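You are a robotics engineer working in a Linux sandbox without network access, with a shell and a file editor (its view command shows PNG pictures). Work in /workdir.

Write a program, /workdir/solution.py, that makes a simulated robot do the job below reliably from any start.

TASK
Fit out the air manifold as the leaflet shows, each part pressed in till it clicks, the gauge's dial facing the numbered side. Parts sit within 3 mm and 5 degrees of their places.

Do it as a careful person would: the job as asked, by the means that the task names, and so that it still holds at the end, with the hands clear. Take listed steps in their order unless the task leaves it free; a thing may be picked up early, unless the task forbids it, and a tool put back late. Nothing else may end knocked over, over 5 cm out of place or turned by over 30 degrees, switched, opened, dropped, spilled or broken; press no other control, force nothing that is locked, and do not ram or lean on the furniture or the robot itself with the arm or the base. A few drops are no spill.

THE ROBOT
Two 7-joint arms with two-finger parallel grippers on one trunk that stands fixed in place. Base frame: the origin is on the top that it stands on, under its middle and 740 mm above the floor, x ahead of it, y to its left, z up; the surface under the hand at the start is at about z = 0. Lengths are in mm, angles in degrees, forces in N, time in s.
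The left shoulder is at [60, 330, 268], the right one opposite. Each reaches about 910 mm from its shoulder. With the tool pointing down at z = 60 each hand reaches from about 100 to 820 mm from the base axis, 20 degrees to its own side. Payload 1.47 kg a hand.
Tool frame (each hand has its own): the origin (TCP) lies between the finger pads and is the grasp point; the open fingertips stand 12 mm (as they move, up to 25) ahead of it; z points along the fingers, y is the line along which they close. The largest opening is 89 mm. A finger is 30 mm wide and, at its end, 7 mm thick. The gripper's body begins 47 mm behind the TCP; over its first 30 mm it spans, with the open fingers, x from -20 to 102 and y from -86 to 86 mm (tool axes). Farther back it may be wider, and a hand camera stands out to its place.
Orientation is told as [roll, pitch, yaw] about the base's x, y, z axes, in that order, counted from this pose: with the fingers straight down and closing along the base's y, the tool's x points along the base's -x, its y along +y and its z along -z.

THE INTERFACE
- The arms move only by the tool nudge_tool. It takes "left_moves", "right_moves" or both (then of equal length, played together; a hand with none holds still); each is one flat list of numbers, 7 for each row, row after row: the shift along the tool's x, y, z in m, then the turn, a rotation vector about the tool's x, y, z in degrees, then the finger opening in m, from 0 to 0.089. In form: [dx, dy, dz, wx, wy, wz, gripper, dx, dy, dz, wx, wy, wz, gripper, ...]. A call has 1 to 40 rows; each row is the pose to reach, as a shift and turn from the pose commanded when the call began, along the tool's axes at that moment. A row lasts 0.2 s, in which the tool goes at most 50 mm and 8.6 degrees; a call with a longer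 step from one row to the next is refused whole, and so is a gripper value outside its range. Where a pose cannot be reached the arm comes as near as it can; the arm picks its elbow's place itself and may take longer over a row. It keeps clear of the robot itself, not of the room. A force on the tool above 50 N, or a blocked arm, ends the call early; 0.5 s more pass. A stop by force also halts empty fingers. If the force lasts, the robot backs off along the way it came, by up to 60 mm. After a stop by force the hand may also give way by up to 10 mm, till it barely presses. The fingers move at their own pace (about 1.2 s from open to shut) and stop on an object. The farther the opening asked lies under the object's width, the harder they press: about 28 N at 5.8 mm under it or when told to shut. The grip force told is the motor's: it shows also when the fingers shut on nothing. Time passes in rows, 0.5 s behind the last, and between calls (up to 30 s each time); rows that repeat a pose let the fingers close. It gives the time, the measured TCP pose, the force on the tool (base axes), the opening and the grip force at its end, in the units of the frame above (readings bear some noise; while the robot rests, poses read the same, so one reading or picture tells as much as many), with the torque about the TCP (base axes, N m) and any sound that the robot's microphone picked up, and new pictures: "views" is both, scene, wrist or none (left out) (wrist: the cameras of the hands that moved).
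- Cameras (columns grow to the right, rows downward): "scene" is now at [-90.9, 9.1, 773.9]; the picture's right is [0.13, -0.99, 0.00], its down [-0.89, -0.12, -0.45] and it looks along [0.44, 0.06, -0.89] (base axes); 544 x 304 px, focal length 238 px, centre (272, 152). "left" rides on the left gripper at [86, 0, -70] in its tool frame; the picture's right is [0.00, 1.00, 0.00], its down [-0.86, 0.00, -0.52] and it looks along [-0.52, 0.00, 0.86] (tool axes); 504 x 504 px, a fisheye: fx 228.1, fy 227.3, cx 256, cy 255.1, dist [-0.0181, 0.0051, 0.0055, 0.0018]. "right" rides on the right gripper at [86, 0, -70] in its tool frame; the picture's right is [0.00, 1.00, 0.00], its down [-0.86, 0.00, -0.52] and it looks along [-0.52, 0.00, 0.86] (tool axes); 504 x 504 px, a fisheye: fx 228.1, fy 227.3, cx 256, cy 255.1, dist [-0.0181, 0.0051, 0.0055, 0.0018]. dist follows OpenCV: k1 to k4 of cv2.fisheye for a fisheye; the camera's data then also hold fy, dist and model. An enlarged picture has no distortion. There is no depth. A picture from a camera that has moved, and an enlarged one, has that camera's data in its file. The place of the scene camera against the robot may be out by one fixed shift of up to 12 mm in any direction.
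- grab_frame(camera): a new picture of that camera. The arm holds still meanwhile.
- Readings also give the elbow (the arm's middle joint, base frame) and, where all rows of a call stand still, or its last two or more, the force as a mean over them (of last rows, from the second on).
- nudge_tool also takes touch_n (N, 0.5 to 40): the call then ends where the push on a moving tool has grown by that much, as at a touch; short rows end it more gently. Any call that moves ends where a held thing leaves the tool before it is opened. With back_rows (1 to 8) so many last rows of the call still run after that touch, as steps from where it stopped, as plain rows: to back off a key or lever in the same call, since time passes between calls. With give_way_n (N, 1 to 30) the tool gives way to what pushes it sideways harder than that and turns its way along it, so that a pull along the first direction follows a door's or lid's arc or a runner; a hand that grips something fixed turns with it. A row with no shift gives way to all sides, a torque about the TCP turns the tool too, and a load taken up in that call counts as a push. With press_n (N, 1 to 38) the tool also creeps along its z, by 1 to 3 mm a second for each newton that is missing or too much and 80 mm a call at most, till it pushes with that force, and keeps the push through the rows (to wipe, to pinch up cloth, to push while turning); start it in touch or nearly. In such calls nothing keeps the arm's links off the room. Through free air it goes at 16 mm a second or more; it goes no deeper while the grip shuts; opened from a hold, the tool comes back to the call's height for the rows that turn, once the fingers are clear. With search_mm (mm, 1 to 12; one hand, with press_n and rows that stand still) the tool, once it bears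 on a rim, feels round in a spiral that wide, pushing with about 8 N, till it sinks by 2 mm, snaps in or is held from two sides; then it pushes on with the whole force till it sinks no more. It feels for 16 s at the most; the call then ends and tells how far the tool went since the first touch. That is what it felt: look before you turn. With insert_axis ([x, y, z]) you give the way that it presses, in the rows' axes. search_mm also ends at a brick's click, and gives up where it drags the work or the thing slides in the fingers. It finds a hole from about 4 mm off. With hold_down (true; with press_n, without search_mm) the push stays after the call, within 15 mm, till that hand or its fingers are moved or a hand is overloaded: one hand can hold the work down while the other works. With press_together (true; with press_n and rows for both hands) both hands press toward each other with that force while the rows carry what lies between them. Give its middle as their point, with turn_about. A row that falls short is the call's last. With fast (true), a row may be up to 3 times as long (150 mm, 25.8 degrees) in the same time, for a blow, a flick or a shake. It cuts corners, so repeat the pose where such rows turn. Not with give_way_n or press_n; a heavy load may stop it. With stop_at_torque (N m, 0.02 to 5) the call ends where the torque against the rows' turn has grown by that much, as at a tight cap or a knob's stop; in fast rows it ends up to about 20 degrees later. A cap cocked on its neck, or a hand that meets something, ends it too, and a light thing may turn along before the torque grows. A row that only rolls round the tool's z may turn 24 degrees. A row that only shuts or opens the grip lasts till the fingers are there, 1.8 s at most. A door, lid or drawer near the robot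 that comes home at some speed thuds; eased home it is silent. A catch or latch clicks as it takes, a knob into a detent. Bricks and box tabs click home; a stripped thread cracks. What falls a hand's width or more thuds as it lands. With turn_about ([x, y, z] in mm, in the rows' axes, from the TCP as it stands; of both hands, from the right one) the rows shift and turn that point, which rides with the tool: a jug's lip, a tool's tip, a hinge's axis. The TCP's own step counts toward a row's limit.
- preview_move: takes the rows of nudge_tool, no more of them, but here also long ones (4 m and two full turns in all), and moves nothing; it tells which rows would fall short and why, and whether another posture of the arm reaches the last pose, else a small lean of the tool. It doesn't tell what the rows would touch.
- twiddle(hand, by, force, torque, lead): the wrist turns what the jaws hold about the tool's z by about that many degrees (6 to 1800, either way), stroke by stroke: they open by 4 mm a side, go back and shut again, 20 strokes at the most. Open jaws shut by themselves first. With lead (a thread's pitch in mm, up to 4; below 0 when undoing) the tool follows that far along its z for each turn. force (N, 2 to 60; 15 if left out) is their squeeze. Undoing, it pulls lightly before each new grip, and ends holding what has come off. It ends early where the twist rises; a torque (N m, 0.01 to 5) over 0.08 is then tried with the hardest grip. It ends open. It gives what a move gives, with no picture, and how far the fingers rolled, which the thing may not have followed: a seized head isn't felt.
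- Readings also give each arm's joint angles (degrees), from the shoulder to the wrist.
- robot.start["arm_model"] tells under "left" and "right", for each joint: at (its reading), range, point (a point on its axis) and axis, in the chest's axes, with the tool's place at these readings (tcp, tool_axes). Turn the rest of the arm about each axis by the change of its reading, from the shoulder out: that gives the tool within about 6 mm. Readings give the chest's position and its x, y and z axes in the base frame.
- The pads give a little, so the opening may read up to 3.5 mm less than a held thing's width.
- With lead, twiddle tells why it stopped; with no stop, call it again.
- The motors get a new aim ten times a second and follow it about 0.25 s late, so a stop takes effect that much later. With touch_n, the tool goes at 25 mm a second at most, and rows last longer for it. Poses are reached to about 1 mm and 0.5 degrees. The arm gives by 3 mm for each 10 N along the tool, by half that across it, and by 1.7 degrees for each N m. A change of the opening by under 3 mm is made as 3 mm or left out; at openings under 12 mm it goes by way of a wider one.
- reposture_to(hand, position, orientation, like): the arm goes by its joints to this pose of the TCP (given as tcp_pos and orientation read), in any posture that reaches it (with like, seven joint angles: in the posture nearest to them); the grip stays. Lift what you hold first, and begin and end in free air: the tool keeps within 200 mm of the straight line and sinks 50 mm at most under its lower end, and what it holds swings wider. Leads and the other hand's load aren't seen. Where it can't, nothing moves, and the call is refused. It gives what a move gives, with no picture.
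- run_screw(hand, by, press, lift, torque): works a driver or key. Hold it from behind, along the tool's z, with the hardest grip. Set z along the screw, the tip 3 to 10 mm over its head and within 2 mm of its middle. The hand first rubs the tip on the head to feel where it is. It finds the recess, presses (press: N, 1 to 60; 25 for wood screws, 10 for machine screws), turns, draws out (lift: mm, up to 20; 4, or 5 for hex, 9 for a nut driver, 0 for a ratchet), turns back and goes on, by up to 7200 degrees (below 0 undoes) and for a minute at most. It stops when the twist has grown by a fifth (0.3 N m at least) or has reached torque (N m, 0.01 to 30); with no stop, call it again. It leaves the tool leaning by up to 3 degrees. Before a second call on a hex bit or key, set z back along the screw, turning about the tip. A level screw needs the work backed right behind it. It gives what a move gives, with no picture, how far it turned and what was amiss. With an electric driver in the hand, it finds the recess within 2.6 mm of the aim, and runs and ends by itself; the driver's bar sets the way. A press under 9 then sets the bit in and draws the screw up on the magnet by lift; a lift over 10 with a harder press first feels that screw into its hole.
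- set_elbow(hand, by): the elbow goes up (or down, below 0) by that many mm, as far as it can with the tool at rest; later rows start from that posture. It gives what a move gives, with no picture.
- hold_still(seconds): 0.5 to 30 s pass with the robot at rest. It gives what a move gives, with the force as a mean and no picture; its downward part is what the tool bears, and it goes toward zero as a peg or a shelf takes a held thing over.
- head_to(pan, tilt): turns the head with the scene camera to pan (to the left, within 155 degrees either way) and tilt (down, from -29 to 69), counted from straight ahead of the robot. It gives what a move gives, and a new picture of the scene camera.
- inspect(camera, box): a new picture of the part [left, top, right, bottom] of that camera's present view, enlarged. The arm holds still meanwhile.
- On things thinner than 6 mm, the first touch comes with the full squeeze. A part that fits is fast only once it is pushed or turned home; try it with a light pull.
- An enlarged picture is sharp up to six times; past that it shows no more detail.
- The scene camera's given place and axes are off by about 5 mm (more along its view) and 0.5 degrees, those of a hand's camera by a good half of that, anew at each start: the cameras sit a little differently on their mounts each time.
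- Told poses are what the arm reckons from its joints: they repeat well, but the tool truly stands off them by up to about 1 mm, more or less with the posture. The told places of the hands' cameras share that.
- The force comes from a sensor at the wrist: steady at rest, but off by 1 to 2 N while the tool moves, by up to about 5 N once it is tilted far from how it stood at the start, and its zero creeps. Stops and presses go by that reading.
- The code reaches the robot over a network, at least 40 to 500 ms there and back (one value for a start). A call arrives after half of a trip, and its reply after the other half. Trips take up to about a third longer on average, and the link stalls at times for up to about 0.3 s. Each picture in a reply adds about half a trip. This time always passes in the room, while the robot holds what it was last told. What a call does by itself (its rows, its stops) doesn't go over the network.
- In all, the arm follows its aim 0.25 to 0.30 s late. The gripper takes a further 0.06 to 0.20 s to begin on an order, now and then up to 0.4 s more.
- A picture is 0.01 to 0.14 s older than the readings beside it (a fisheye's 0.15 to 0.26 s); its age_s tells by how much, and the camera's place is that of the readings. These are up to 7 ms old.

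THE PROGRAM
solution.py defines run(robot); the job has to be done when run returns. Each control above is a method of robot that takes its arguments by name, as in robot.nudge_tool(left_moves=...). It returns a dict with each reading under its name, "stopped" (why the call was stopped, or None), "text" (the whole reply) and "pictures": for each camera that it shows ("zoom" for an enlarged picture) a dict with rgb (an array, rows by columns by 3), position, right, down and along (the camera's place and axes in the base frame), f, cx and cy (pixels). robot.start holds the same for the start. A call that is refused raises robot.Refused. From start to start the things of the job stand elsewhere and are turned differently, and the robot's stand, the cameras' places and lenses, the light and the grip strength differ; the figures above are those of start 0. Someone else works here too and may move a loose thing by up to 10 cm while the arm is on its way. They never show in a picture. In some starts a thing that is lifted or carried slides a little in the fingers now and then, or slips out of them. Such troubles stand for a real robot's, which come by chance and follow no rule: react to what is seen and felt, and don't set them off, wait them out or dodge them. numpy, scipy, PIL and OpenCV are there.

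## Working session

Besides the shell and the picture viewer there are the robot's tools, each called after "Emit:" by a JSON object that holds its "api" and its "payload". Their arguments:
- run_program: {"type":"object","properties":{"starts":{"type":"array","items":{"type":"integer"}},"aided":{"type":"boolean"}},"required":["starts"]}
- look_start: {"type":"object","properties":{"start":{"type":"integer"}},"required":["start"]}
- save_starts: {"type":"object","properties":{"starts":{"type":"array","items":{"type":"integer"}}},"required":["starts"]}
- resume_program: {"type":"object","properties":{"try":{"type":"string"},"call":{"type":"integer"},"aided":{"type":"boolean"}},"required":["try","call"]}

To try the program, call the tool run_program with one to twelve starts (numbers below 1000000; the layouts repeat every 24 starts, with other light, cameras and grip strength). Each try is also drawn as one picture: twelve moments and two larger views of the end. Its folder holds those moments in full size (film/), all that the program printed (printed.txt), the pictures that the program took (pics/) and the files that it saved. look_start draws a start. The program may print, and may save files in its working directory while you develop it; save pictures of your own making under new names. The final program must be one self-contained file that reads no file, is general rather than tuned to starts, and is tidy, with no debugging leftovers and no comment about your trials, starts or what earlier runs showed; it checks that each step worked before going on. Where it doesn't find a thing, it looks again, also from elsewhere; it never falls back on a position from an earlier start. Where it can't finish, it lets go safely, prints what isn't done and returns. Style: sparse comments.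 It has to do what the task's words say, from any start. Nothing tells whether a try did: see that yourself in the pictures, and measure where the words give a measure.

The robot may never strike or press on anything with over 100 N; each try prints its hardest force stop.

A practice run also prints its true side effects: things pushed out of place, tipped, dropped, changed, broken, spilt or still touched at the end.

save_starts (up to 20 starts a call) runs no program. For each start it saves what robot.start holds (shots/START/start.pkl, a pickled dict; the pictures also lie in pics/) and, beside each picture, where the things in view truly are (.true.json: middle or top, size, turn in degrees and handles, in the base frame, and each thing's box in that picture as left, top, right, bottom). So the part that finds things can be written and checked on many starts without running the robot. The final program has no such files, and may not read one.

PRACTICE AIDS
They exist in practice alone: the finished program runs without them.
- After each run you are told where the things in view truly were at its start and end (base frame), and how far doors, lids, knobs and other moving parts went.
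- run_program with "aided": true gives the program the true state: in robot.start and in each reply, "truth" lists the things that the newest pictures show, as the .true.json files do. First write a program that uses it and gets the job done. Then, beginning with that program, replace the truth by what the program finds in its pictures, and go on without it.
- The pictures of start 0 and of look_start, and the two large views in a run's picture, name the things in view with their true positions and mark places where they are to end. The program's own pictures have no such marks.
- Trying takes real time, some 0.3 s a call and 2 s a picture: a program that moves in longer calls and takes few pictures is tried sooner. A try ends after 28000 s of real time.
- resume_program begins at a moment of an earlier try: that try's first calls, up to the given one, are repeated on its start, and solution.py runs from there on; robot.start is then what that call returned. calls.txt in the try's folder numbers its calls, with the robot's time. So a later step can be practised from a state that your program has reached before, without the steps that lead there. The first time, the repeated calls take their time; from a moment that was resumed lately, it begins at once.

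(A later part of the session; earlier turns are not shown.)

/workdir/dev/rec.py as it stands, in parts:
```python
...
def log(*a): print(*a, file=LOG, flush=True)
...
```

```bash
        rest = max(rests, key=lambda T: T[2, 2] * held[2, 2] + (T[2, 1] * held[2, 1] if kind is GAUGE else 0)
                   + np.sqrt(abs((1 - T[2, 2] ** 2) * (1 - held[2, 2] ** 2))))
        up = held[:3, :3] @ (rest[2, :3] if kind is GAUGE or abs(rest[2, 2]) > 0.99 else
                             unit(held[2, :3] * (1, 1, 0)) * norm(rest[2, :2]) + rest[2, 2] * EZ)
        level = swing(up, EZ) @ held[:3, :3]
        level = pose(apply(rest, kind.middle)[2] * EZ - level @ kind.middle, level)
        spots = grid(190, 420, 12) + (270, room.middle / 2, 0)
        turns = np.array([pose(R=turn(EZ * yaw)) @ level for yaw in range(0, 360, 30)])
        outline = apply(turns, np.linspace(0, kind.length, 5)[:, None] * EZ)
        space = room.elbow_room(spots[:, None, None] + outline).min(2) - kind.solids[-1][0]
        costs = np.maximum(0, 28 - space) + (norm(spots - (280, 0, 0)) / 40)[:, None] + np.where(space < 10, np.inf, 0)
        for _ in range(12):
            index = costs.min(1).argmin()
            options = np.flatnonzero(costs[index] < min(costs[index].min() + 6, np.inf))
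            poses = [shifted(turns[k], spots[index]) for k in options]
            ways = [[lifted(hand, T), T] for T in (P @ inverse(hand.load.T) for P in poses)]
            good = [i for i, way in enumerate(ways) if hand.tool_gap(way[0][None])[0] > 10
                    and box_gap(carried(way[1][None], hand.tool_spheres()), room.things())[0] > 8]
            ways, own = [ways[i] for i in good], costs[index, options[good]]
            costs[norm(spots - spots[index]) < 40] = np.inf
            if not hand.postures(ways, own):
                continue
            load, hand.load = hand.load, None
            handy = not number or min(self.grasp_cost(h, Part(kind, poses[good[0]]), number, False) for h in self.hands) < 14
            hand.load = load
            if handy:
                way = hand.go(ways, own)
                hand.slide(shifted(ways[way][1], 12 * EZ))
                hand.feel(shifted(ways[way][1], -2 * EZ), 3)
                room.loose.append(Part(kind, hand.T @ hand.load.T))
                hand.let_go()
                hand.slide(lifted(hand, hand.aim))
                return
        raise Trouble(f"there is no bare spot for the {kind.name}")

    # Fitting

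    def look_at_port(self, hand, number):
        """Finds the block again from where the hand is; False if it is not where it was."""
        room = self.room
        view = hand.mask(hand.look(room.port(number, BLOCK_TOP + 8)[:3, 3], 52))
        if hand.load:
            view.usable[view.outline(apply(hand.T @ hand.load.T, hand.load.kind.skin))] = 0
        bodies, centre = room.block_bodies(), np.array([PORTS[number - 1], 0, BLOCK_TOP])
        tries = [room.block] + [T for _, T in search(view, bodies, [room.block], grid(6, 6, 1.2), 1.2, 2)]
        T, score = max((refine([view], bodies, T, np.diag([2, 2, 1, 0.2, 0.2, 0.5]), 1.5, centre) for T in tries),
                       key=lambda f: f[1])
        log("port", number, apply(T, centre) - apply(room.block, centre), round(yaw_of(T[:3, 0]) - yaw_of(room.block[:3, 0]), 2), round(score, 2))  #DEV
        if score > 0.3:
            room.block = shifted(flat(T), (apply(T, centre) - apply(flat(T), centre)) * (1, 1, 0))
        return score > 0.3

    def insertion(self, hand, number, height, yaw):
        """The tool's pose that stands the held part in a port, the fingers turned by `yaw` from across the block."""
        port = self.room.port(number, height)
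        if hand.load.kind is GAUGE:
            return port @ inverse(hand.load.T)
        R = swing(hand.load.T[:3, 2], -EZ)
        return port @ pose(R=turn(EZ * yaw) @ DOWN @ R) @ pose(-hand.load.T[:3, 3])

    def insert(self, hand, number):
        """Sets the held part into its port, deep enough to stand by itself."""
        kind = hand.load.kind
        yaws = [0] if kind is GAUGE else [flip + turned for turned in (0, 15, -15, 30, -30) for flip in (0, 180)]
        lows = [self.insertion(hand, number, kind.seat + 3, yaw) for yaw in yaws]
        ways = [[lifted(hand, T), T] for T in lows]
        yaw = yaws[hand.go(ways, [abs((yaw + 90) % 180 - 90) / 8 for yaw in yaws])]
        self.look_in_hand(hand)
        if angle(hand.load.T[:3, 2], -EZ) > 20 or abs(hand.load.middle()[0]) > 12:
            raise Trouble(f"the {kind.name} has slid too far in the fingers")
        if not self.look_at_port(hand, number):
            raise Moved("the block is not where it was")
        for aside in ((0, 0), (1.3, 0), (-1.3, 0), (0, 1.2), (0, -1.2), (2.6, 0), (-2.6, 0)):
            target = self.insertion(hand, number, kind.mouth, yaw) @ pose((*aside, 0))
            hand.settle(shifted(target, 3 * EZ))
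            depth = min(kind.mouth - kind.seat - 3, 14)
            short = hand.feel(shifted(hand.aim, -(3 + depth) * EZ), 4)
            log("   insert", aside, "depth", round(target[2, 3] - hand.T[2, 3], 1), hand.force)  #DEV
            if short > 1:
                hand.press(9)
                hand.press(1.5, 2)
            if target[2, 3] - hand.T[2, 3] > min(depth - 1.5, 6):
                foot = apply(hand.T, hand.load.T[:3, 3])[2]
                hand.let_go(3)
                return foot
            hand.slide(shifted(hand.aim, 4 * EZ))
        raise Trouble(f"the {kind.name} does not go into port {number}")

    def press_home(self, hand, kind, number, foot):
        """Presses a part that stands in its port with the shut fingertips, till it clicks."""
        port = self.room.port(number, kind.seat + kind.length)
        R = axes(-EZ, hand.T[:3, 0])
        home = pose(port[:3, 3] + EZ * tip_depth(0), R)
        hand.slide(shifted(hand.aim, EZ * (kind.length - kind.hold + 8)))
        hand.grip(0)
        hand.slide(shifted(home, EZ * (foot - kind.seat + 5)))
        hand.feel(shifted(home, -2 * EZ), 4)
        log("   top", hand.T[:3, 3] - home[:3, 3], hand.force, hand.clicked)  #DEV
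        for force in (34, 38):
            hand.press(force, 6)
            hand.press(2, 3)
            if hand.clicked:
                break
        proud = hand.T[2, 3] - home[2, 3]
        log("HOME", kind.name, number, hand.clicked, round(proud, 1), hand.T[:2, 3] - home[:2, 3])  #DEV
        hand.slide(shifted(hand.aim, 10 * EZ))
        return hand.clicked and abs(proud) < 2.5

    def candidate(self, kind):
        for _ in range(4):
            parts = [part for part in self.room.loose if part.kind is kind and part.score > 0.22]
            if parts:
                return max(parts, key=lambda part: part.score)
            self.survey(kind)
        raise Trouble(f"no {kind.name} is to be found")

    def fit(self, kind, number):
        for _ in range(4):
            hand, use = self.pick(self.candidate(kind), number)
            if use == "move":
                self.put_down(hand, number)
                continue
            if use == "stem":
                hand = self.hand_over(hand)
            hand.clicked = False
            foot = self.insert(hand, number)
            done = self.press_home(hand, kind, number, foot)
            self.room.fitted.append((kind, number))
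            hand.slide(lifted(hand, hand.aim))
            return done


class Moved(Trouble):
    pass


def straightened(part):
    """The pose of a part, set exactly upright if it stands nearly so."""
    axis = part.T[:3, 2] * np.sign(part.T[2, 2])
    if angle(axis, EZ) > 4:
        return part.T
    top = apply(part.T, EZ * part.kind.length * (part.T[2, 2] > 0) * 0.8)
    return nudged(part.T, np.r_[0, 0, 0, turn_vector(swing(axis, EZ))], top)
E
sed -i 's/for arm in arms.values():/for arm in arms:/' src/b_body.py
cat > dev/main1.py <<'E'

def run(robot):
    rec=Rec(robot); job=Job(rec); t=time.time()
    try:
        job.prepare(); log('prepared',round(time.time()-t),rec.last['time'],rec.n)
        for kind,n in [STEPS[i] for i in ORDER]:
            log('==',kind.name,n,round(time.time()-t),rec.last['time'],rec.n); job.fit(kind,n)
    except Exception: log(traceback.format_exc())
    log('end',round(time.time()-t),rec.last['time'],rec.n)
E
(cat src/*.py dev/rec.py dev/main1.py; echo "ORDER=[0,5,10,2,7,14]") > solution.py && python3 -c "import solution"
```

```text
(no output)
```

Emit:
{"api": "run_program", "payload": {"starts": [0,8]}}

```text
start 0: the program ran to its end; ended at 181 s after 55 calls; force stops 0; side effects: none; picture: runs/017_start0/film.png
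truly, at the start (base frame, mm): red manifold block middle [325.0, 78.0, 19.0], turned -90.0 degrees; large brass cartridge middle [62.0, 116.0, 12.0], turned 179.0 degrees; blue release collet middle [103.0, -56.0, 9.0], turned -129.0 degrees; large brass cartridge middle [435.0, 51.0, 12.0], turned 80.0 degrees; blue release collet middle [249.0, -248.0, 9.0], turned 31.0 degrees; small brass cartridge middle [186.0, 288.0, 12.0], turned 177.0 degrees; orange release collet middle [120.0, 207.0, 9.0], turned -18.0 degrees; large brass cartridge middle [538.0, 312.0, 12.0], turned -25.0 degrees; blue release collet middle [393.0, -37.0, 9.0], turned 138.0 degrees; small brass cartridge middle [430.0, 101.0, 12.0], turned -32.0 degrees; orange release collet middle [167.0, 86.0, 9.0], turned 77.0 degrees; push-in hose tail middle [259.0, -49.0, 9.0], turned -134.0 degrees; push-in hose tail middle [443.0, -18.0, 9.0], turned -12.0 degrees; yellow blanking stopper middle [409.0, -147.0, 10.0], turned -91.0 degrees; sintered bronze silencer middle [230.0, 360.0, 8.0], turned -82.0 degrees; black pressure gauge middle [382.0, -221.0, 10.0], turned -51.0 degrees
truly, at the end (base frame, mm): red manifold block middle [325.0, 78.0, 19.0], turned -90.0 degrees; large brass cartridge middle [62.0, 116.0, 12.0], turned 179.0 degrees; blue release collet middle [103.0, -56.0, 9.0], turned -129.0 degrees; large brass cartridge middle [435.0, 51.0, 12.0], turned 80.0 degrees; blue release collet middle [249.0, -248.0, 9.0], turned 31.0 degrees; small brass cartridge middle [186.0, 288.0, 12.0], turned 177.0 degrees; orange release collet middle [120.0, 207.0, 9.0], turned -18.0 degrees; large brass cartridge middle [538.0, 312.0, 12.0], turned -25.0 degrees; blue release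 collet middle [393.0, -37.0, 9.0], turned 138.0 degrees; small brass cartridge middle [430.0, 101.0, 12.0], turned -32.0 degrees; orange release collet middle [167.0, 86.0, 9.0], turned 77.0 degrees; push-in hose tail middle [259.0, -49.0, 9.0], turned -134.0 degrees; push-in hose tail middle [443.0, -18.0, 9.0], turned -12.0 degrees; yellow blanking stopper middle [409.0, -147.0, 10.0], turned -91.0 degrees; sintered bronze silencer middle [230.0, 360.0, 8.0], turned -82.0 degrees; black pressure gauge middle [382.0, -221.0, 10.0], turned -51.0 degrees

start 8: the program ran to its end; ended at 215 s after 82 calls; force stops 0; side effects: none; picture: runs/017_start8/film.png
truly, at the start (base frame, mm): red manifold block middle [316.0, 81.0, 19.0], turned -91.0 degrees; large brass cartridge middle [162.0, 8.0, 12.0], turned -18.0 degrees; blue release collet middle [124.0, -69.0, 9.0], turned 161.0 degrees; large brass cartridge middle [86.0, 162.0, 12.0], turned -127.0 degrees; blue release collet middle [152.0, 184.0, 9.0], turned 108.0 degrees; small brass cartridge middle [436.0, 286.0, 12.0], turned 16.0 degrees; orange release collet middle [117.0, 73.0, 9.0], turned 107.0 degrees; large brass cartridge middle [414.0, 27.0, 12.0], turned -153.0 degrees; blue release collet middle [425.0, -48.0, 9.0], turned 115.0 degrees; small brass cartridge middle [155.0, 124.0, 12.0], turned -168.0 degrees; orange release collet middle [435.0, -151.0, 9.0], turned -79.0 degrees; push-in hose tail middle [143.0, -240.0, 9.0], turned 156.0 degrees; push-in hose tail middle [266.0, -218.0, 9.0], turned 79.0 degrees; yellow blanking stopper middle [411.0, 141.0, 10.0], turned -121.0 degrees; sintered bronze silencer middle [148.0, 252.0, 8.0], turned 18.0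 degrees; black pressure gauge middle [166.0, -102.0, 10.0], turned 161.0 degrees
truly, at the end (base frame, mm): red manifold block middle [316.0, 81.0, 19.0], turned -91.0 degrees; large brass cartridge middle [162.0, 8.0, 12.0], turned -18.0 degrees; blue release collet middle [124.0, -69.0, 9.0], turned 161.0 degrees; large brass cartridge middle [86.0, 162.0, 12.0], turned -127.0 degrees; blue release collet middle [152.0, 184.0, 9.0], turned 108.0 degrees; small brass cartridge middle [436.0, 286.0, 12.0], turned 16.0 degrees; orange release collet middle [117.0, 73.0, 9.0], turned 107.0 degrees; large brass cartridge middle [317.0, 158.0, 36.0], turned 129.0 degrees; blue release collet middle [425.0, -48.0, 9.0], turned 115.0 degrees; small brass cartridge middle [155.0, 124.0, 12.0], turned -168.0 degrees; orange release collet middle [435.0, -151.0, 9.0], turned -79.0 degrees; push-in hose tail middle [143.0, -240.0, 9.0], turned 156.0 degrees; push-in hose tail middle [266.0, -218.0, 9.0], turned 79.0 degrees; yellow blanking stopper middle [411.0, 141.0, 10.0], turned -121.0 degrees; sintered bronze silencer middle [148.0, 252.0, 8.0], turned 18.0 degrees; black pressure gauge middle [166.0, -102.0, 10.0], turned 161.0 degrees
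```

```bash
cd /workdir && cat > dev/lg.sh <<'E'
#!/bin/bash
# usage: lg.sh run [width]
sed -e 's/array(//g; s/np.float64(//g; s/np.float32(//g; s/  */ /g; s/\[ /[/g; s/)//g; s/\. / /g; s/\.\]/]/g' /workdir/runs/$1/log.txt | cut -c1-${2:-220}
E
chmod +x dev/lg.sh; dev/lg.sh 017_start0 700; dev/lg.sh 017_start8 300
```

```text
calib right 0.75
calib right 0.83
calib right 0.84
calib left 0.65
calib left 0.65
calib left 0.75
calib rms 0.4303564923161713 [325.7 75.1 0 ] -90.13484182714309
cards [([599., -491., 85], 172.0, ([618., 48., 86], 216.0, ([655., 636., 85], 167.0]
survey [('blue ', 249.0, -248.0, 0.77, ('small', 431.0, 101.0, 0.73, ('blue ', 395.0, -37.0, 0.72, ('blue ', 103.0, -56.0, 0.68, ('large', 540.0, 313.0, 0.68, ('gauge', 382.0, -221.0, 0.66, ('small', 186.0, 289.0, 0.63, ('large', 437.0, 51.0, 0.63, ('orang', 120.0, 208.0, 0.61, ('orang', 169.0, 87.0, 0.61, ('large', 63.0, 116.0, 0.6, ('silen', 230.0, 361.0, 0.56, ('stopp', 411.0, -147.0, 0.51, ('hose ', 261.0, -48.0, 0.44, ('stopp', 411.0, -137.0, 0.42, ('stopp', 409.0, -125.0, 0.41, ('silen', 208.0, 352.0, 0.4, ('gauge', 205.0, 286.0, 0.38, ('small', 222.0, 477.0, 0.38, ('gauge', 266.0, 463.0, 0.34, ('large', 233.0, -315.0, 0.34, ('hose ', 296.0, -5.0, 0.32, ('hose ', 359.0, 34.0, 0.32, ('g
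prepared 174 166.6 52
== large cartridge 1 174 166.6 52
examine large cartridge [('small', [541.4, 312.7, 11.2], 0.53, 0.34, 1]
Traceback (most recent call last:
 File "solution.py", line 1799, in run
 log('==',kind.name,n,round(time.time(-t,rec.last['time'],rec.n; job.fit(kind,n
 ~~~~~~~^^^^^^^^
 File "solution.py", line 1741, in fit
 hand, use = self.pick(self.candidate(kind, number
 ~~~~~~~~~^^^^^^^^^^^^^^^^^^^^^^^^^^^^^^
 File "solution.py", line 1481, in pick
 above, part = self.examine(hand, part
 ~~~~~~~~~~~~^^^^^^^^^^^^
 File "solution.py", line 1464, in examine
 found = distinct([p for kind in rivals if len(area for p in spot(view, kind, area, 1.2, thorough]
 ~~~~^^^^^^^^^^^^^^^^^^^^^^^^^^^^^^^^^
 File "solution.py", line 722, in spot
 levels = [0.0] + [BOARD] * (thorough and high < 20
 ~~~~~~~~^~~~~~~~~~~~~~~~~~~~~~~~~~
TypeError: can't multiply sequence by non-int of type 'numpy.bool'

end 182 179.9 55
calib right 0.71
calib right 0.8
calib right 0.85
SHORT 17 preview_move ['left hand would fall short: row 6 (row 6: joint 1, 2, 7 at its end (1 is at the shoulder; short by 1.0 mm and 25.0 degrees; another posture of the arm reaches the last pose']
calib left 0.6
calib left 0.56
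calib left 0.74
calib rms 0.2660486393373246 [316.5 77.9 0 ] -91.0032563792856
cards [([599., -495., 85], 178.0, ([611., 94., 87], 218.0, ([668., 645., 90], 173.0]
survey [('blue ', 154.0, 185.0, 0.71, ('blue ', 426.0, -50.0, 0.7, ('blue ', 125.0, -71.0, 0.69, ('large', 416.0, 25.0, 0.69, ('gauge', 168.0, -103.0, 0.68, ('small', 439.0, 286.0, 0.67, ('orang', 435.0, -150.0, 0.65, ('small', 157.0, 125.0, 0.65, ('orang', 118.0, 73.0, 0.61, ('large', 164.0, 7.0, 0
prepared 166 155.6 52
== large cartridge 1 166 155.6 52
examine large cartridge [('large', [414.2, 26.9, 10 ], 0.76, 0.7, 0]
grasp right head 0.5 38.1 -3.0
second [414.3 27 10.9] [0 0 0.9] 0.7 0.4
 down 0.004012189113536229 [0.1 0.3 0 ] [-0.1 0.2 -0.3]
 take large cartridge 28.1 27.9 [-0.2 0.1 -0.3]
in hand large cartridge ([0.2, 0.9, 0.9], [0.6, -1.7, 0 ], 0.4 ([2.9, 0.3, 0.4], [-3.3, -8 , -0.2], 0.42
port 1 [0.7 0.1 0.1] -0.07 0.78
 settle [-0.2 0.9 0.6]
 settle [-0.1 -0.6 -0.5]
 settle [-0.1 -0.6 -0.5]
STOP 72 nudge_tool stopped in row 3 (right hand: the force on the tool changed by as much as was asked; the commanded pose now lies on the row's line, as far along as t
 insert (0, 0 depth 2.2 [-0.1 0 -0.9]
 press 9 [316.8 156 72.4] [1.6 3.3 0 ] False
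 press 1.5 [316.7 156.3 69.8] [1.1 1.8 -1.2] False
STOP 79 nudge_tool stopped in row 5 (right hand: the force on the tool changed by as much as was asked; the commanded pose now lies on the row's line, as far along as t
 top [0.2 0.1 1.6] [-0.1 0.1 1 ] False
 press 34 [318.6 158.2 71.5] [-0.8 -2 30.2] True
 press 2 [316.7 154.2 71.6] [0.4 1 5.4] True
HOME large cartridge 1 True 0.5 [-1.8 -3.7]
Traceback (most recent call last:
 File "solution.py", line 1799, in run
 log('==',kind.name,n,round(time.time(-t,rec.last['time'],rec.n; job.fit(kind,n
 ~~~~~~~^^^^^^^^
 File "solution.py", line 1749, in fit
 done = self.press_home(hand, kind, number, foot
 File "solution.py", line 1728, in press_home
 hand.slide(shifted(hand.aim, 10 * EZ
 ~~~~~~~~~~^^^^^^^^^^^^^^^^^^^^^^^^^^^^
 File "solution.py", line 1200, in slide
 raise Trouble(f"the {self.name} hand was held up"
<run_path>.Trouble: the right hand was held up

end 230 215.2 82
```

```bash
cd /workdir && ls && wc -l src/*.py dev/*.py && cat src/a_geom.py src/b_body.py
```

```text
dev
log.txt
mont.py
pics
runs
shots
solution.py
src
start0
   129 src/a_geom.py
   149 src/b_body.py
   194 src/c_shape.py
   210 src/d_view.py
   153 src/d_wfind.py
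   167 src/d_xroom.py
   273 src/e_hand.py
   490 src/f_job.py
   106 dev/base.py
    12 dev/lib.py
    29 dev/load.py
     9 dev/main1.py
    27 dev/rec.py
    52 dev/survey1.py
    57 dev/survey2.py
    37 dev/tune.py
  2094 total
"""Fits out the air manifold as its leaflet shows: cartridges, collets, plugs, then the gauge."""
import copy
import heapq
from collections import namedtuple

import cv2
import numpy as np
from scipy.optimize import least_squares
from scipy.spatial import cKDTree
from scipy.spatial.transform import Rotation

HANDS = ("left", "right")
EX, EY, EZ = np.eye(3)
DOWN = np.diag([-1.0, 1.0, -1.0])


class Trouble(Exception):
    """A step did not work; the caller looks again or gives up."""


class Lost(Trouble):
    """A held part is gone from the fingers."""


# ---------------------------------------------------------------- geometry

def unit(v):
    v = np.asarray(v, float)
    return v / (np.linalg.norm(v, axis=-1, keepdims=True) + 1e-12)


def norm(v):
    return np.linalg.norm(v, axis=-1)


def turn(vector):
    return Rotation.from_rotvec(np.asarray(vector, float), degrees=True).as_matrix()


def turn_vector(R):
    return Rotation.from_matrix(R).as_rotvec(degrees=True)


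def angle(a, b):
    return np.degrees(np.arccos(np.clip(np.sum(unit(a) * unit(b), -1), -1, 1)))


def pose(p=(0, 0, 0), R=np.eye(3)):
    T = np.eye(4)
    T[:3, :3], T[:3, 3] = R, p
    return T


def inverse(T):
    return pose(-T[:3, :3].T @ T[:3, 3], T[:3, :3].T)


def apply(T, points):
    return np.asarray(points, float) @ np.swapaxes(T[..., :3, :3], -1, -2) + (
        T[:3, 3] if T.ndim == 2 else T[..., None, :3, 3])


def shifted(T, offset):
    return pose(T[:3, 3] + offset, T[:3, :3])


def axes(z, x):
    z = unit(z)
    x = unit(x - z * np.dot(x, z))
    return np.column_stack([x, np.cross(z, x), z])


def heading(degrees):
    a = np.radians(degrees)
    return np.stack([np.cos(a), np.sin(a), np.zeros_like(a)], -1)


def yaw_of(v):
    return float(np.degrees(np.arctan2(v[1], v[0])))


def tool_down(yaw, tilt=0.0):
    return turn(EZ * yaw) @ DOWN @ turn(EY * tilt)


def swing(a, b):
    """The shortest turn from one direction to another."""
    return turn(unit(np.cross(a, b)) * angle(a, b))


class Box:
    """A box whose edges along its own z are rounded, so that it also serves as a cylinder."""

    def __init__(self, T, half, radius=0.0, margin=0.0):
        self.T, self.half, self.radius, self.margin = T, np.array(half, float), radius, margin
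        extent = np.abs(T[:3, :3]) @ self.half + margin
        self.low, self.high = T[:3, 3] - extent, T[:3, 3] + extent

    def distance(self, points):
        d = np.abs((points - self.T[:3, 3]) @ self.T[:3, :3]) - self.half
        x, y = d[..., 0] + self.radius, d[..., 1] + self.radius
        side = np.hypot(np.maximum(x, 0), np.maximum(y, 0)) + np.minimum(np.maximum(x, y), 0) - self.radius
        z = d[..., 2]
        outside = np.hypot(np.maximum(side, 0), np.maximum(z, 0))
        return outside + np.minimum(np.maximum(side, z), 0) - self.margin


def slab(T, half_x, half_y, low, high, radius=0.0, margin=0.0):
    return Box(T @ pose((0, 0, (low + high) / 2)), (half_x, half_y, (high - low) / 2), radius, margin)


def rod(T, radius, low, high, margin=0.0):
    return slab(T, radius, radius, low, high, radius, margin)


def box_gap(spheres, boxes, far=30.0):
    """The least distance, up to `far`, from each set of spheres to the boxes."""
    flat = spheres.reshape(-1, 4)
    low, high = flat[:, :3] - flat[:, 3:] - far, flat[:, :3] + flat[:, 3:] + far
    lowest, highest = low.min(0), high.max(0)
    gap = np.full(len(flat), far)
    for box in boxes:
        if (box.high > lowest).all() and (box.low < highest).all():
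            near = np.flatnonzero(low[:, 2] < box.high[2])
            near = near[(low[near, :2] < box.high[:2]).all(1) & (high[near] > box.low).all(1)]
            gap[near] = np.minimum(gap[near], box.distance(flat[near, :3]) - flat[near, 3])
    return gap.reshape(spheres.shape[:-1]).min(-1)


# ---------------------------------------------------------------- the robot's body

def chain(radius, count, a, b, end_radius=None):
    return np.linspace((*a, radius), (*b, end_radius or radius), count)


def carried(T, spheres):
    return np.concatenate([apply(T, spheres[:, :3]), np.broadcast_to(spheres[:, 3:], (len(T), len(spheres), 1))], -1)


def sphere_gap(A, B):
    centres = (A[..., :3] ** 2).sum(-1)[..., None] + (B[..., :3] ** 2).sum(-1)[:, None] \
        - 2 * A[..., :3] @ B[..., :3].transpose(0, 2, 1)
    return (np.sqrt(np.maximum(centres, 0)) - A[..., 3:] - B[:, None, :, 3]).min((1, 2))


# Spheres (x, y, z, radius) on links 1 to 6 of the right arm, from its shoulder, all joints at zero.
LINKS = [
    np.vstack([chain(48, 2, (0, 0, -80), (0, 0, -40)), chain(50, 3, (0, -8, 0), (0, 50, 0))]),
    np.vstack([chain(50, 4, (0, 78, -5), (0, 78, 105)), chain(47, 2, (0, 40, 105), (0, 0, 105)),
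               chain(43, 2, (0, 0, 145), (0, 0, 185))]),
    np.vstack([chain(44, 3, (0, 0, 220), (52, 0, 293)), chain(44, 2, (52, 32, 293), (52, -40, 293))]),
    np.vstack([chain(45, 4, (52, -78, 293), (-25, -78, 405)), chain(45, 2, (-25, -40, 405), (-25, 0, 405)),
               chain(41, 1, (-25, 0, 450), (-25, 0, 450))]),
    np.vstack([chain(41, 2, (-25, 0, 485), (-25, 0, 520)), chain(34, 3, (-25, -35, 560), (-25, -50, 630))]),
    np.vstack([chain(40, 2, (-25, -42, 635), (-25, 18, 635)), chain(42, 2, (-63, 0, 635), (-101, 0, 630)),
               chain(40, 2, (-101, 0, 670), (-101, 0, 710))]),
]
# Spheres on the gripper's body and camera, in the tool frame.
PALM = np.vstack(
    [chain(r, 3, (0, r - 52, z), (0, 52 - r, z)) for r, z in ((29, -73), (33, -100), (37, -128))]
    + [chain(12, 4, (x, -38, -56), (x, 38, -56)) for x in (-14, 14)]
    + [chain(20, 2, (-42, 0, -88), (-42, 0, -102)), chain(9, 4, (42, 0, -110), (72, 0, -86)),
       [(86, 0, -74, 25)], chain(13, 2, (0, -42, -163), (0, 42, -163))])
CAMERA = pose((86, 0, -70), turn(EY * -31.15) @ turn(EZ * 90))
SIGHT = turn(EY * -15) @ EZ  # from the camera, the middle of what the fingers leave free
PAD = 15.0
Plan = namedtuple("Plan", "cost way q")


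def tip_depth(opening):
    """How far the fingertips stand ahead of the TCP: the linkage swings on a 55 mm arm."""
    return np.sqrt(55.0 ** 2 - (opening / 2 - 9) ** 2) - 30.2


def finger_spheres(opening):
    y, z = opening / 2, tip_depth(opening)
    one = np.vstack(
        [chain(0.5, 7, (-13.5, y + dy, z - 0.5), (13.5, y + dy, z - 0.5)) for dy in (0.5, 6.5)]
        + [chain(3.5, 5, (-11.5, y + 3.5, z - dz), (11.5, y + 3.5, z - dz)) for dz in (5, 13, 23, 35)]
        + [chain(6, 3, (0, y + 6, z - 14), (0, y + 7, z - 36)),
           chain(14, 3, (0, y + 10, z - 50), (0, y + 29, z - 76))])
    return np.vstack([one, one * (1, -1, 1, 1)])


class Arm:
    """Kinematics of one arm, for many postures at once."""

    def __init__(self, model, chest):
        self.low, self.high = np.array(model["range"], float).T
        self._set_joints(apply(chest, model["point"]), unit(model["axis"]) @ chest[:3, :3].T)
        self.tool = chest @ pose(model["tcp"], axes(model["tool_axes"][2], np.array(model["tool_axes"][0])))
        frames = self.frames(-np.array([model["at"]], float))[0]
        self.tool = frames[6] @ self.tool
        self._set_joints(np.array([apply(F, p) for F, p in zip(frames, self.point)]),
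                         np.einsum("jab,jb->ja", frames[:, :3, :3], self.axis))
        self.shoulder = self.point[1]
        self.links = [s * (1, self.axis[0, 2].round(), 1, 1) + (*self.shoulder, 0) for s in LINKS]
        self._sample_postures()

    def _set_joints(self, point, axis):
        self.point, self.axis = point, axis
        self.skew = np.cross(np.eye(3), axis[:, None, :])

    def _sample_postures(self):
        Q = np.random.default_rng(0).uniform((-170, -95, -110, 15, -165, -70, 0), (170, 105, 110, 176, 165, 170, 0),
                                             (120000, 7))
        T = np.concatenate([self.frames(q)[:, 6] @ self.tool for q in np.split(Q, 40)])
        useful = (T[:, 0, 3] > -80) & (T[:, 2, 3] > -40) & (T[:, 2, 3] < 560)
        self.known, self.known_poses = Q[useful], T[useful]
        self.tree = cKDTree(self._key(self.known_poses))

    @staticmethod
    def _key(T):
        return np.hstack([T[:, :3, 3] - 120 * T[:, :3, 2], 130 * T[:, :3, 2]])

    def seeds(self, targets, count):
        """For each target the nearest sampled postures, their last joint turned to suit."""
        index = self.tree.query(self._key(targets), count)[1].reshape(len(targets), count)
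        Q, R, x = self.known[index], self.known_poses[index, :3, :3], targets[:, None, :3, 0]
        roll = np.degrees(np.arctan2((x * R[..., 1]).sum(-1), (x * R[..., 0]).sum(-1)))
        Q[..., 6] = np.clip(roll * np.sign(self.axis[6] @ self.tool[:3, 2]), -160, 160)
        return Q

    def frames(self, Q):
        a = np.radians(Q)[..., None, None]
        R = np.eye(3) + np.sin(a) * self.skew + (1 - np.cos(a)) * (self.skew @ self.skew)
        F = np.zeros((len(Q), 7, 4, 4))
        F[..., :3, :3], F[..., 3, 3] = R, 1
        F[..., :3, 3] = self.point - np.einsum("njab,jb->nja", R, self.point)
        for j in range(1, 7):
            F[:, j] = F[:, j - 1] @ F[:, j]
        return F

    def fk(self, q):
        return self.frames(np.array([q], float))[0, 6] @ self.tool

    def ik(self, targets, seeds, steps=40, spare=8.0):
        """Damped least squares from each seed; returns the postures and which of them arrived."""
        Q = np.array(seeds, float)
        targets = np.broadcast_to(targets, (len(Q), 4, 4))
        active = np.arange(len(Q))
        low, high = self.low + spare, self.high - spare
        for _ in range(steps):
            F = self.frames(Q[active])
            T, goal = F[:, 6] @ self.tool, targets[active]
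            twist = Rotation.from_matrix(goal[:, :3, :3] @ T[:, :3, :3].transpose(0, 2, 1)).as_rotvec()
            error = np.hstack([goal[:, :3, 3] - T[:, :3, 3], 200 * twist])
            busy = norm(error) > 0.2
            active, F, T, error = active[busy], F[busy], T[busy], error[busy]
            if not len(active):
                break
            axis = np.einsum("njab,jb->nja", F[..., :3, :3], self.axis)
            point = np.einsum("njab,jb->nja", F[..., :3, :3], self.point) + F[..., :3, 3]
            J = np.concatenate([np.cross(axis, T[:, None, :3, 3] - point), 200 * axis], -1)
            push = np.einsum("njk,nk->nj", J, error)
            J[((Q[active] <= low) & (push < 0)) | ((Q[active] >= high) & (push > 0))] = 0
            H = J.transpose(0, 2, 1) @ J + 100 * np.eye(6)
            step = np.degrees(J @ np.linalg.solve(H, error[..., None]))[..., 0]
            step *= np.minimum(1, 25 / (np.abs(step).max(1, keepdims=True) + 1e-9))
            Q[active] = np.clip(Q[active] + step, low, high)
        arrived = np.ones(len(Q), bool)
        arrived[active] = False
        return Q, arrived

    def link_spheres(self, F):
        return [carried(F[:, j], s) for j, s in enumerate(self.links)]


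def trunk_boxes(arms):
    lean = pose((-10, 0, 110), turn(EY * -13.4))
    boxes = [rod(pose(), 51, 0, 90), slab(pose((-28, 0, 0)), 100, 36, 88, 112, 8), slab(lean, 27, 19, -10, 640),
             slab(pose((-115, 0, 0)), 60, 55, 720, 820)]
    for arm in arms:
        foot = pose((*arm.shoulder[:2], 0))
        boxes += [rod(foot, 47, 0, 200), rod(foot, 64, 0, 12), slab(shifted(foot, -70 * EX), 30, 28, 0, 65)]
    return boxes
```

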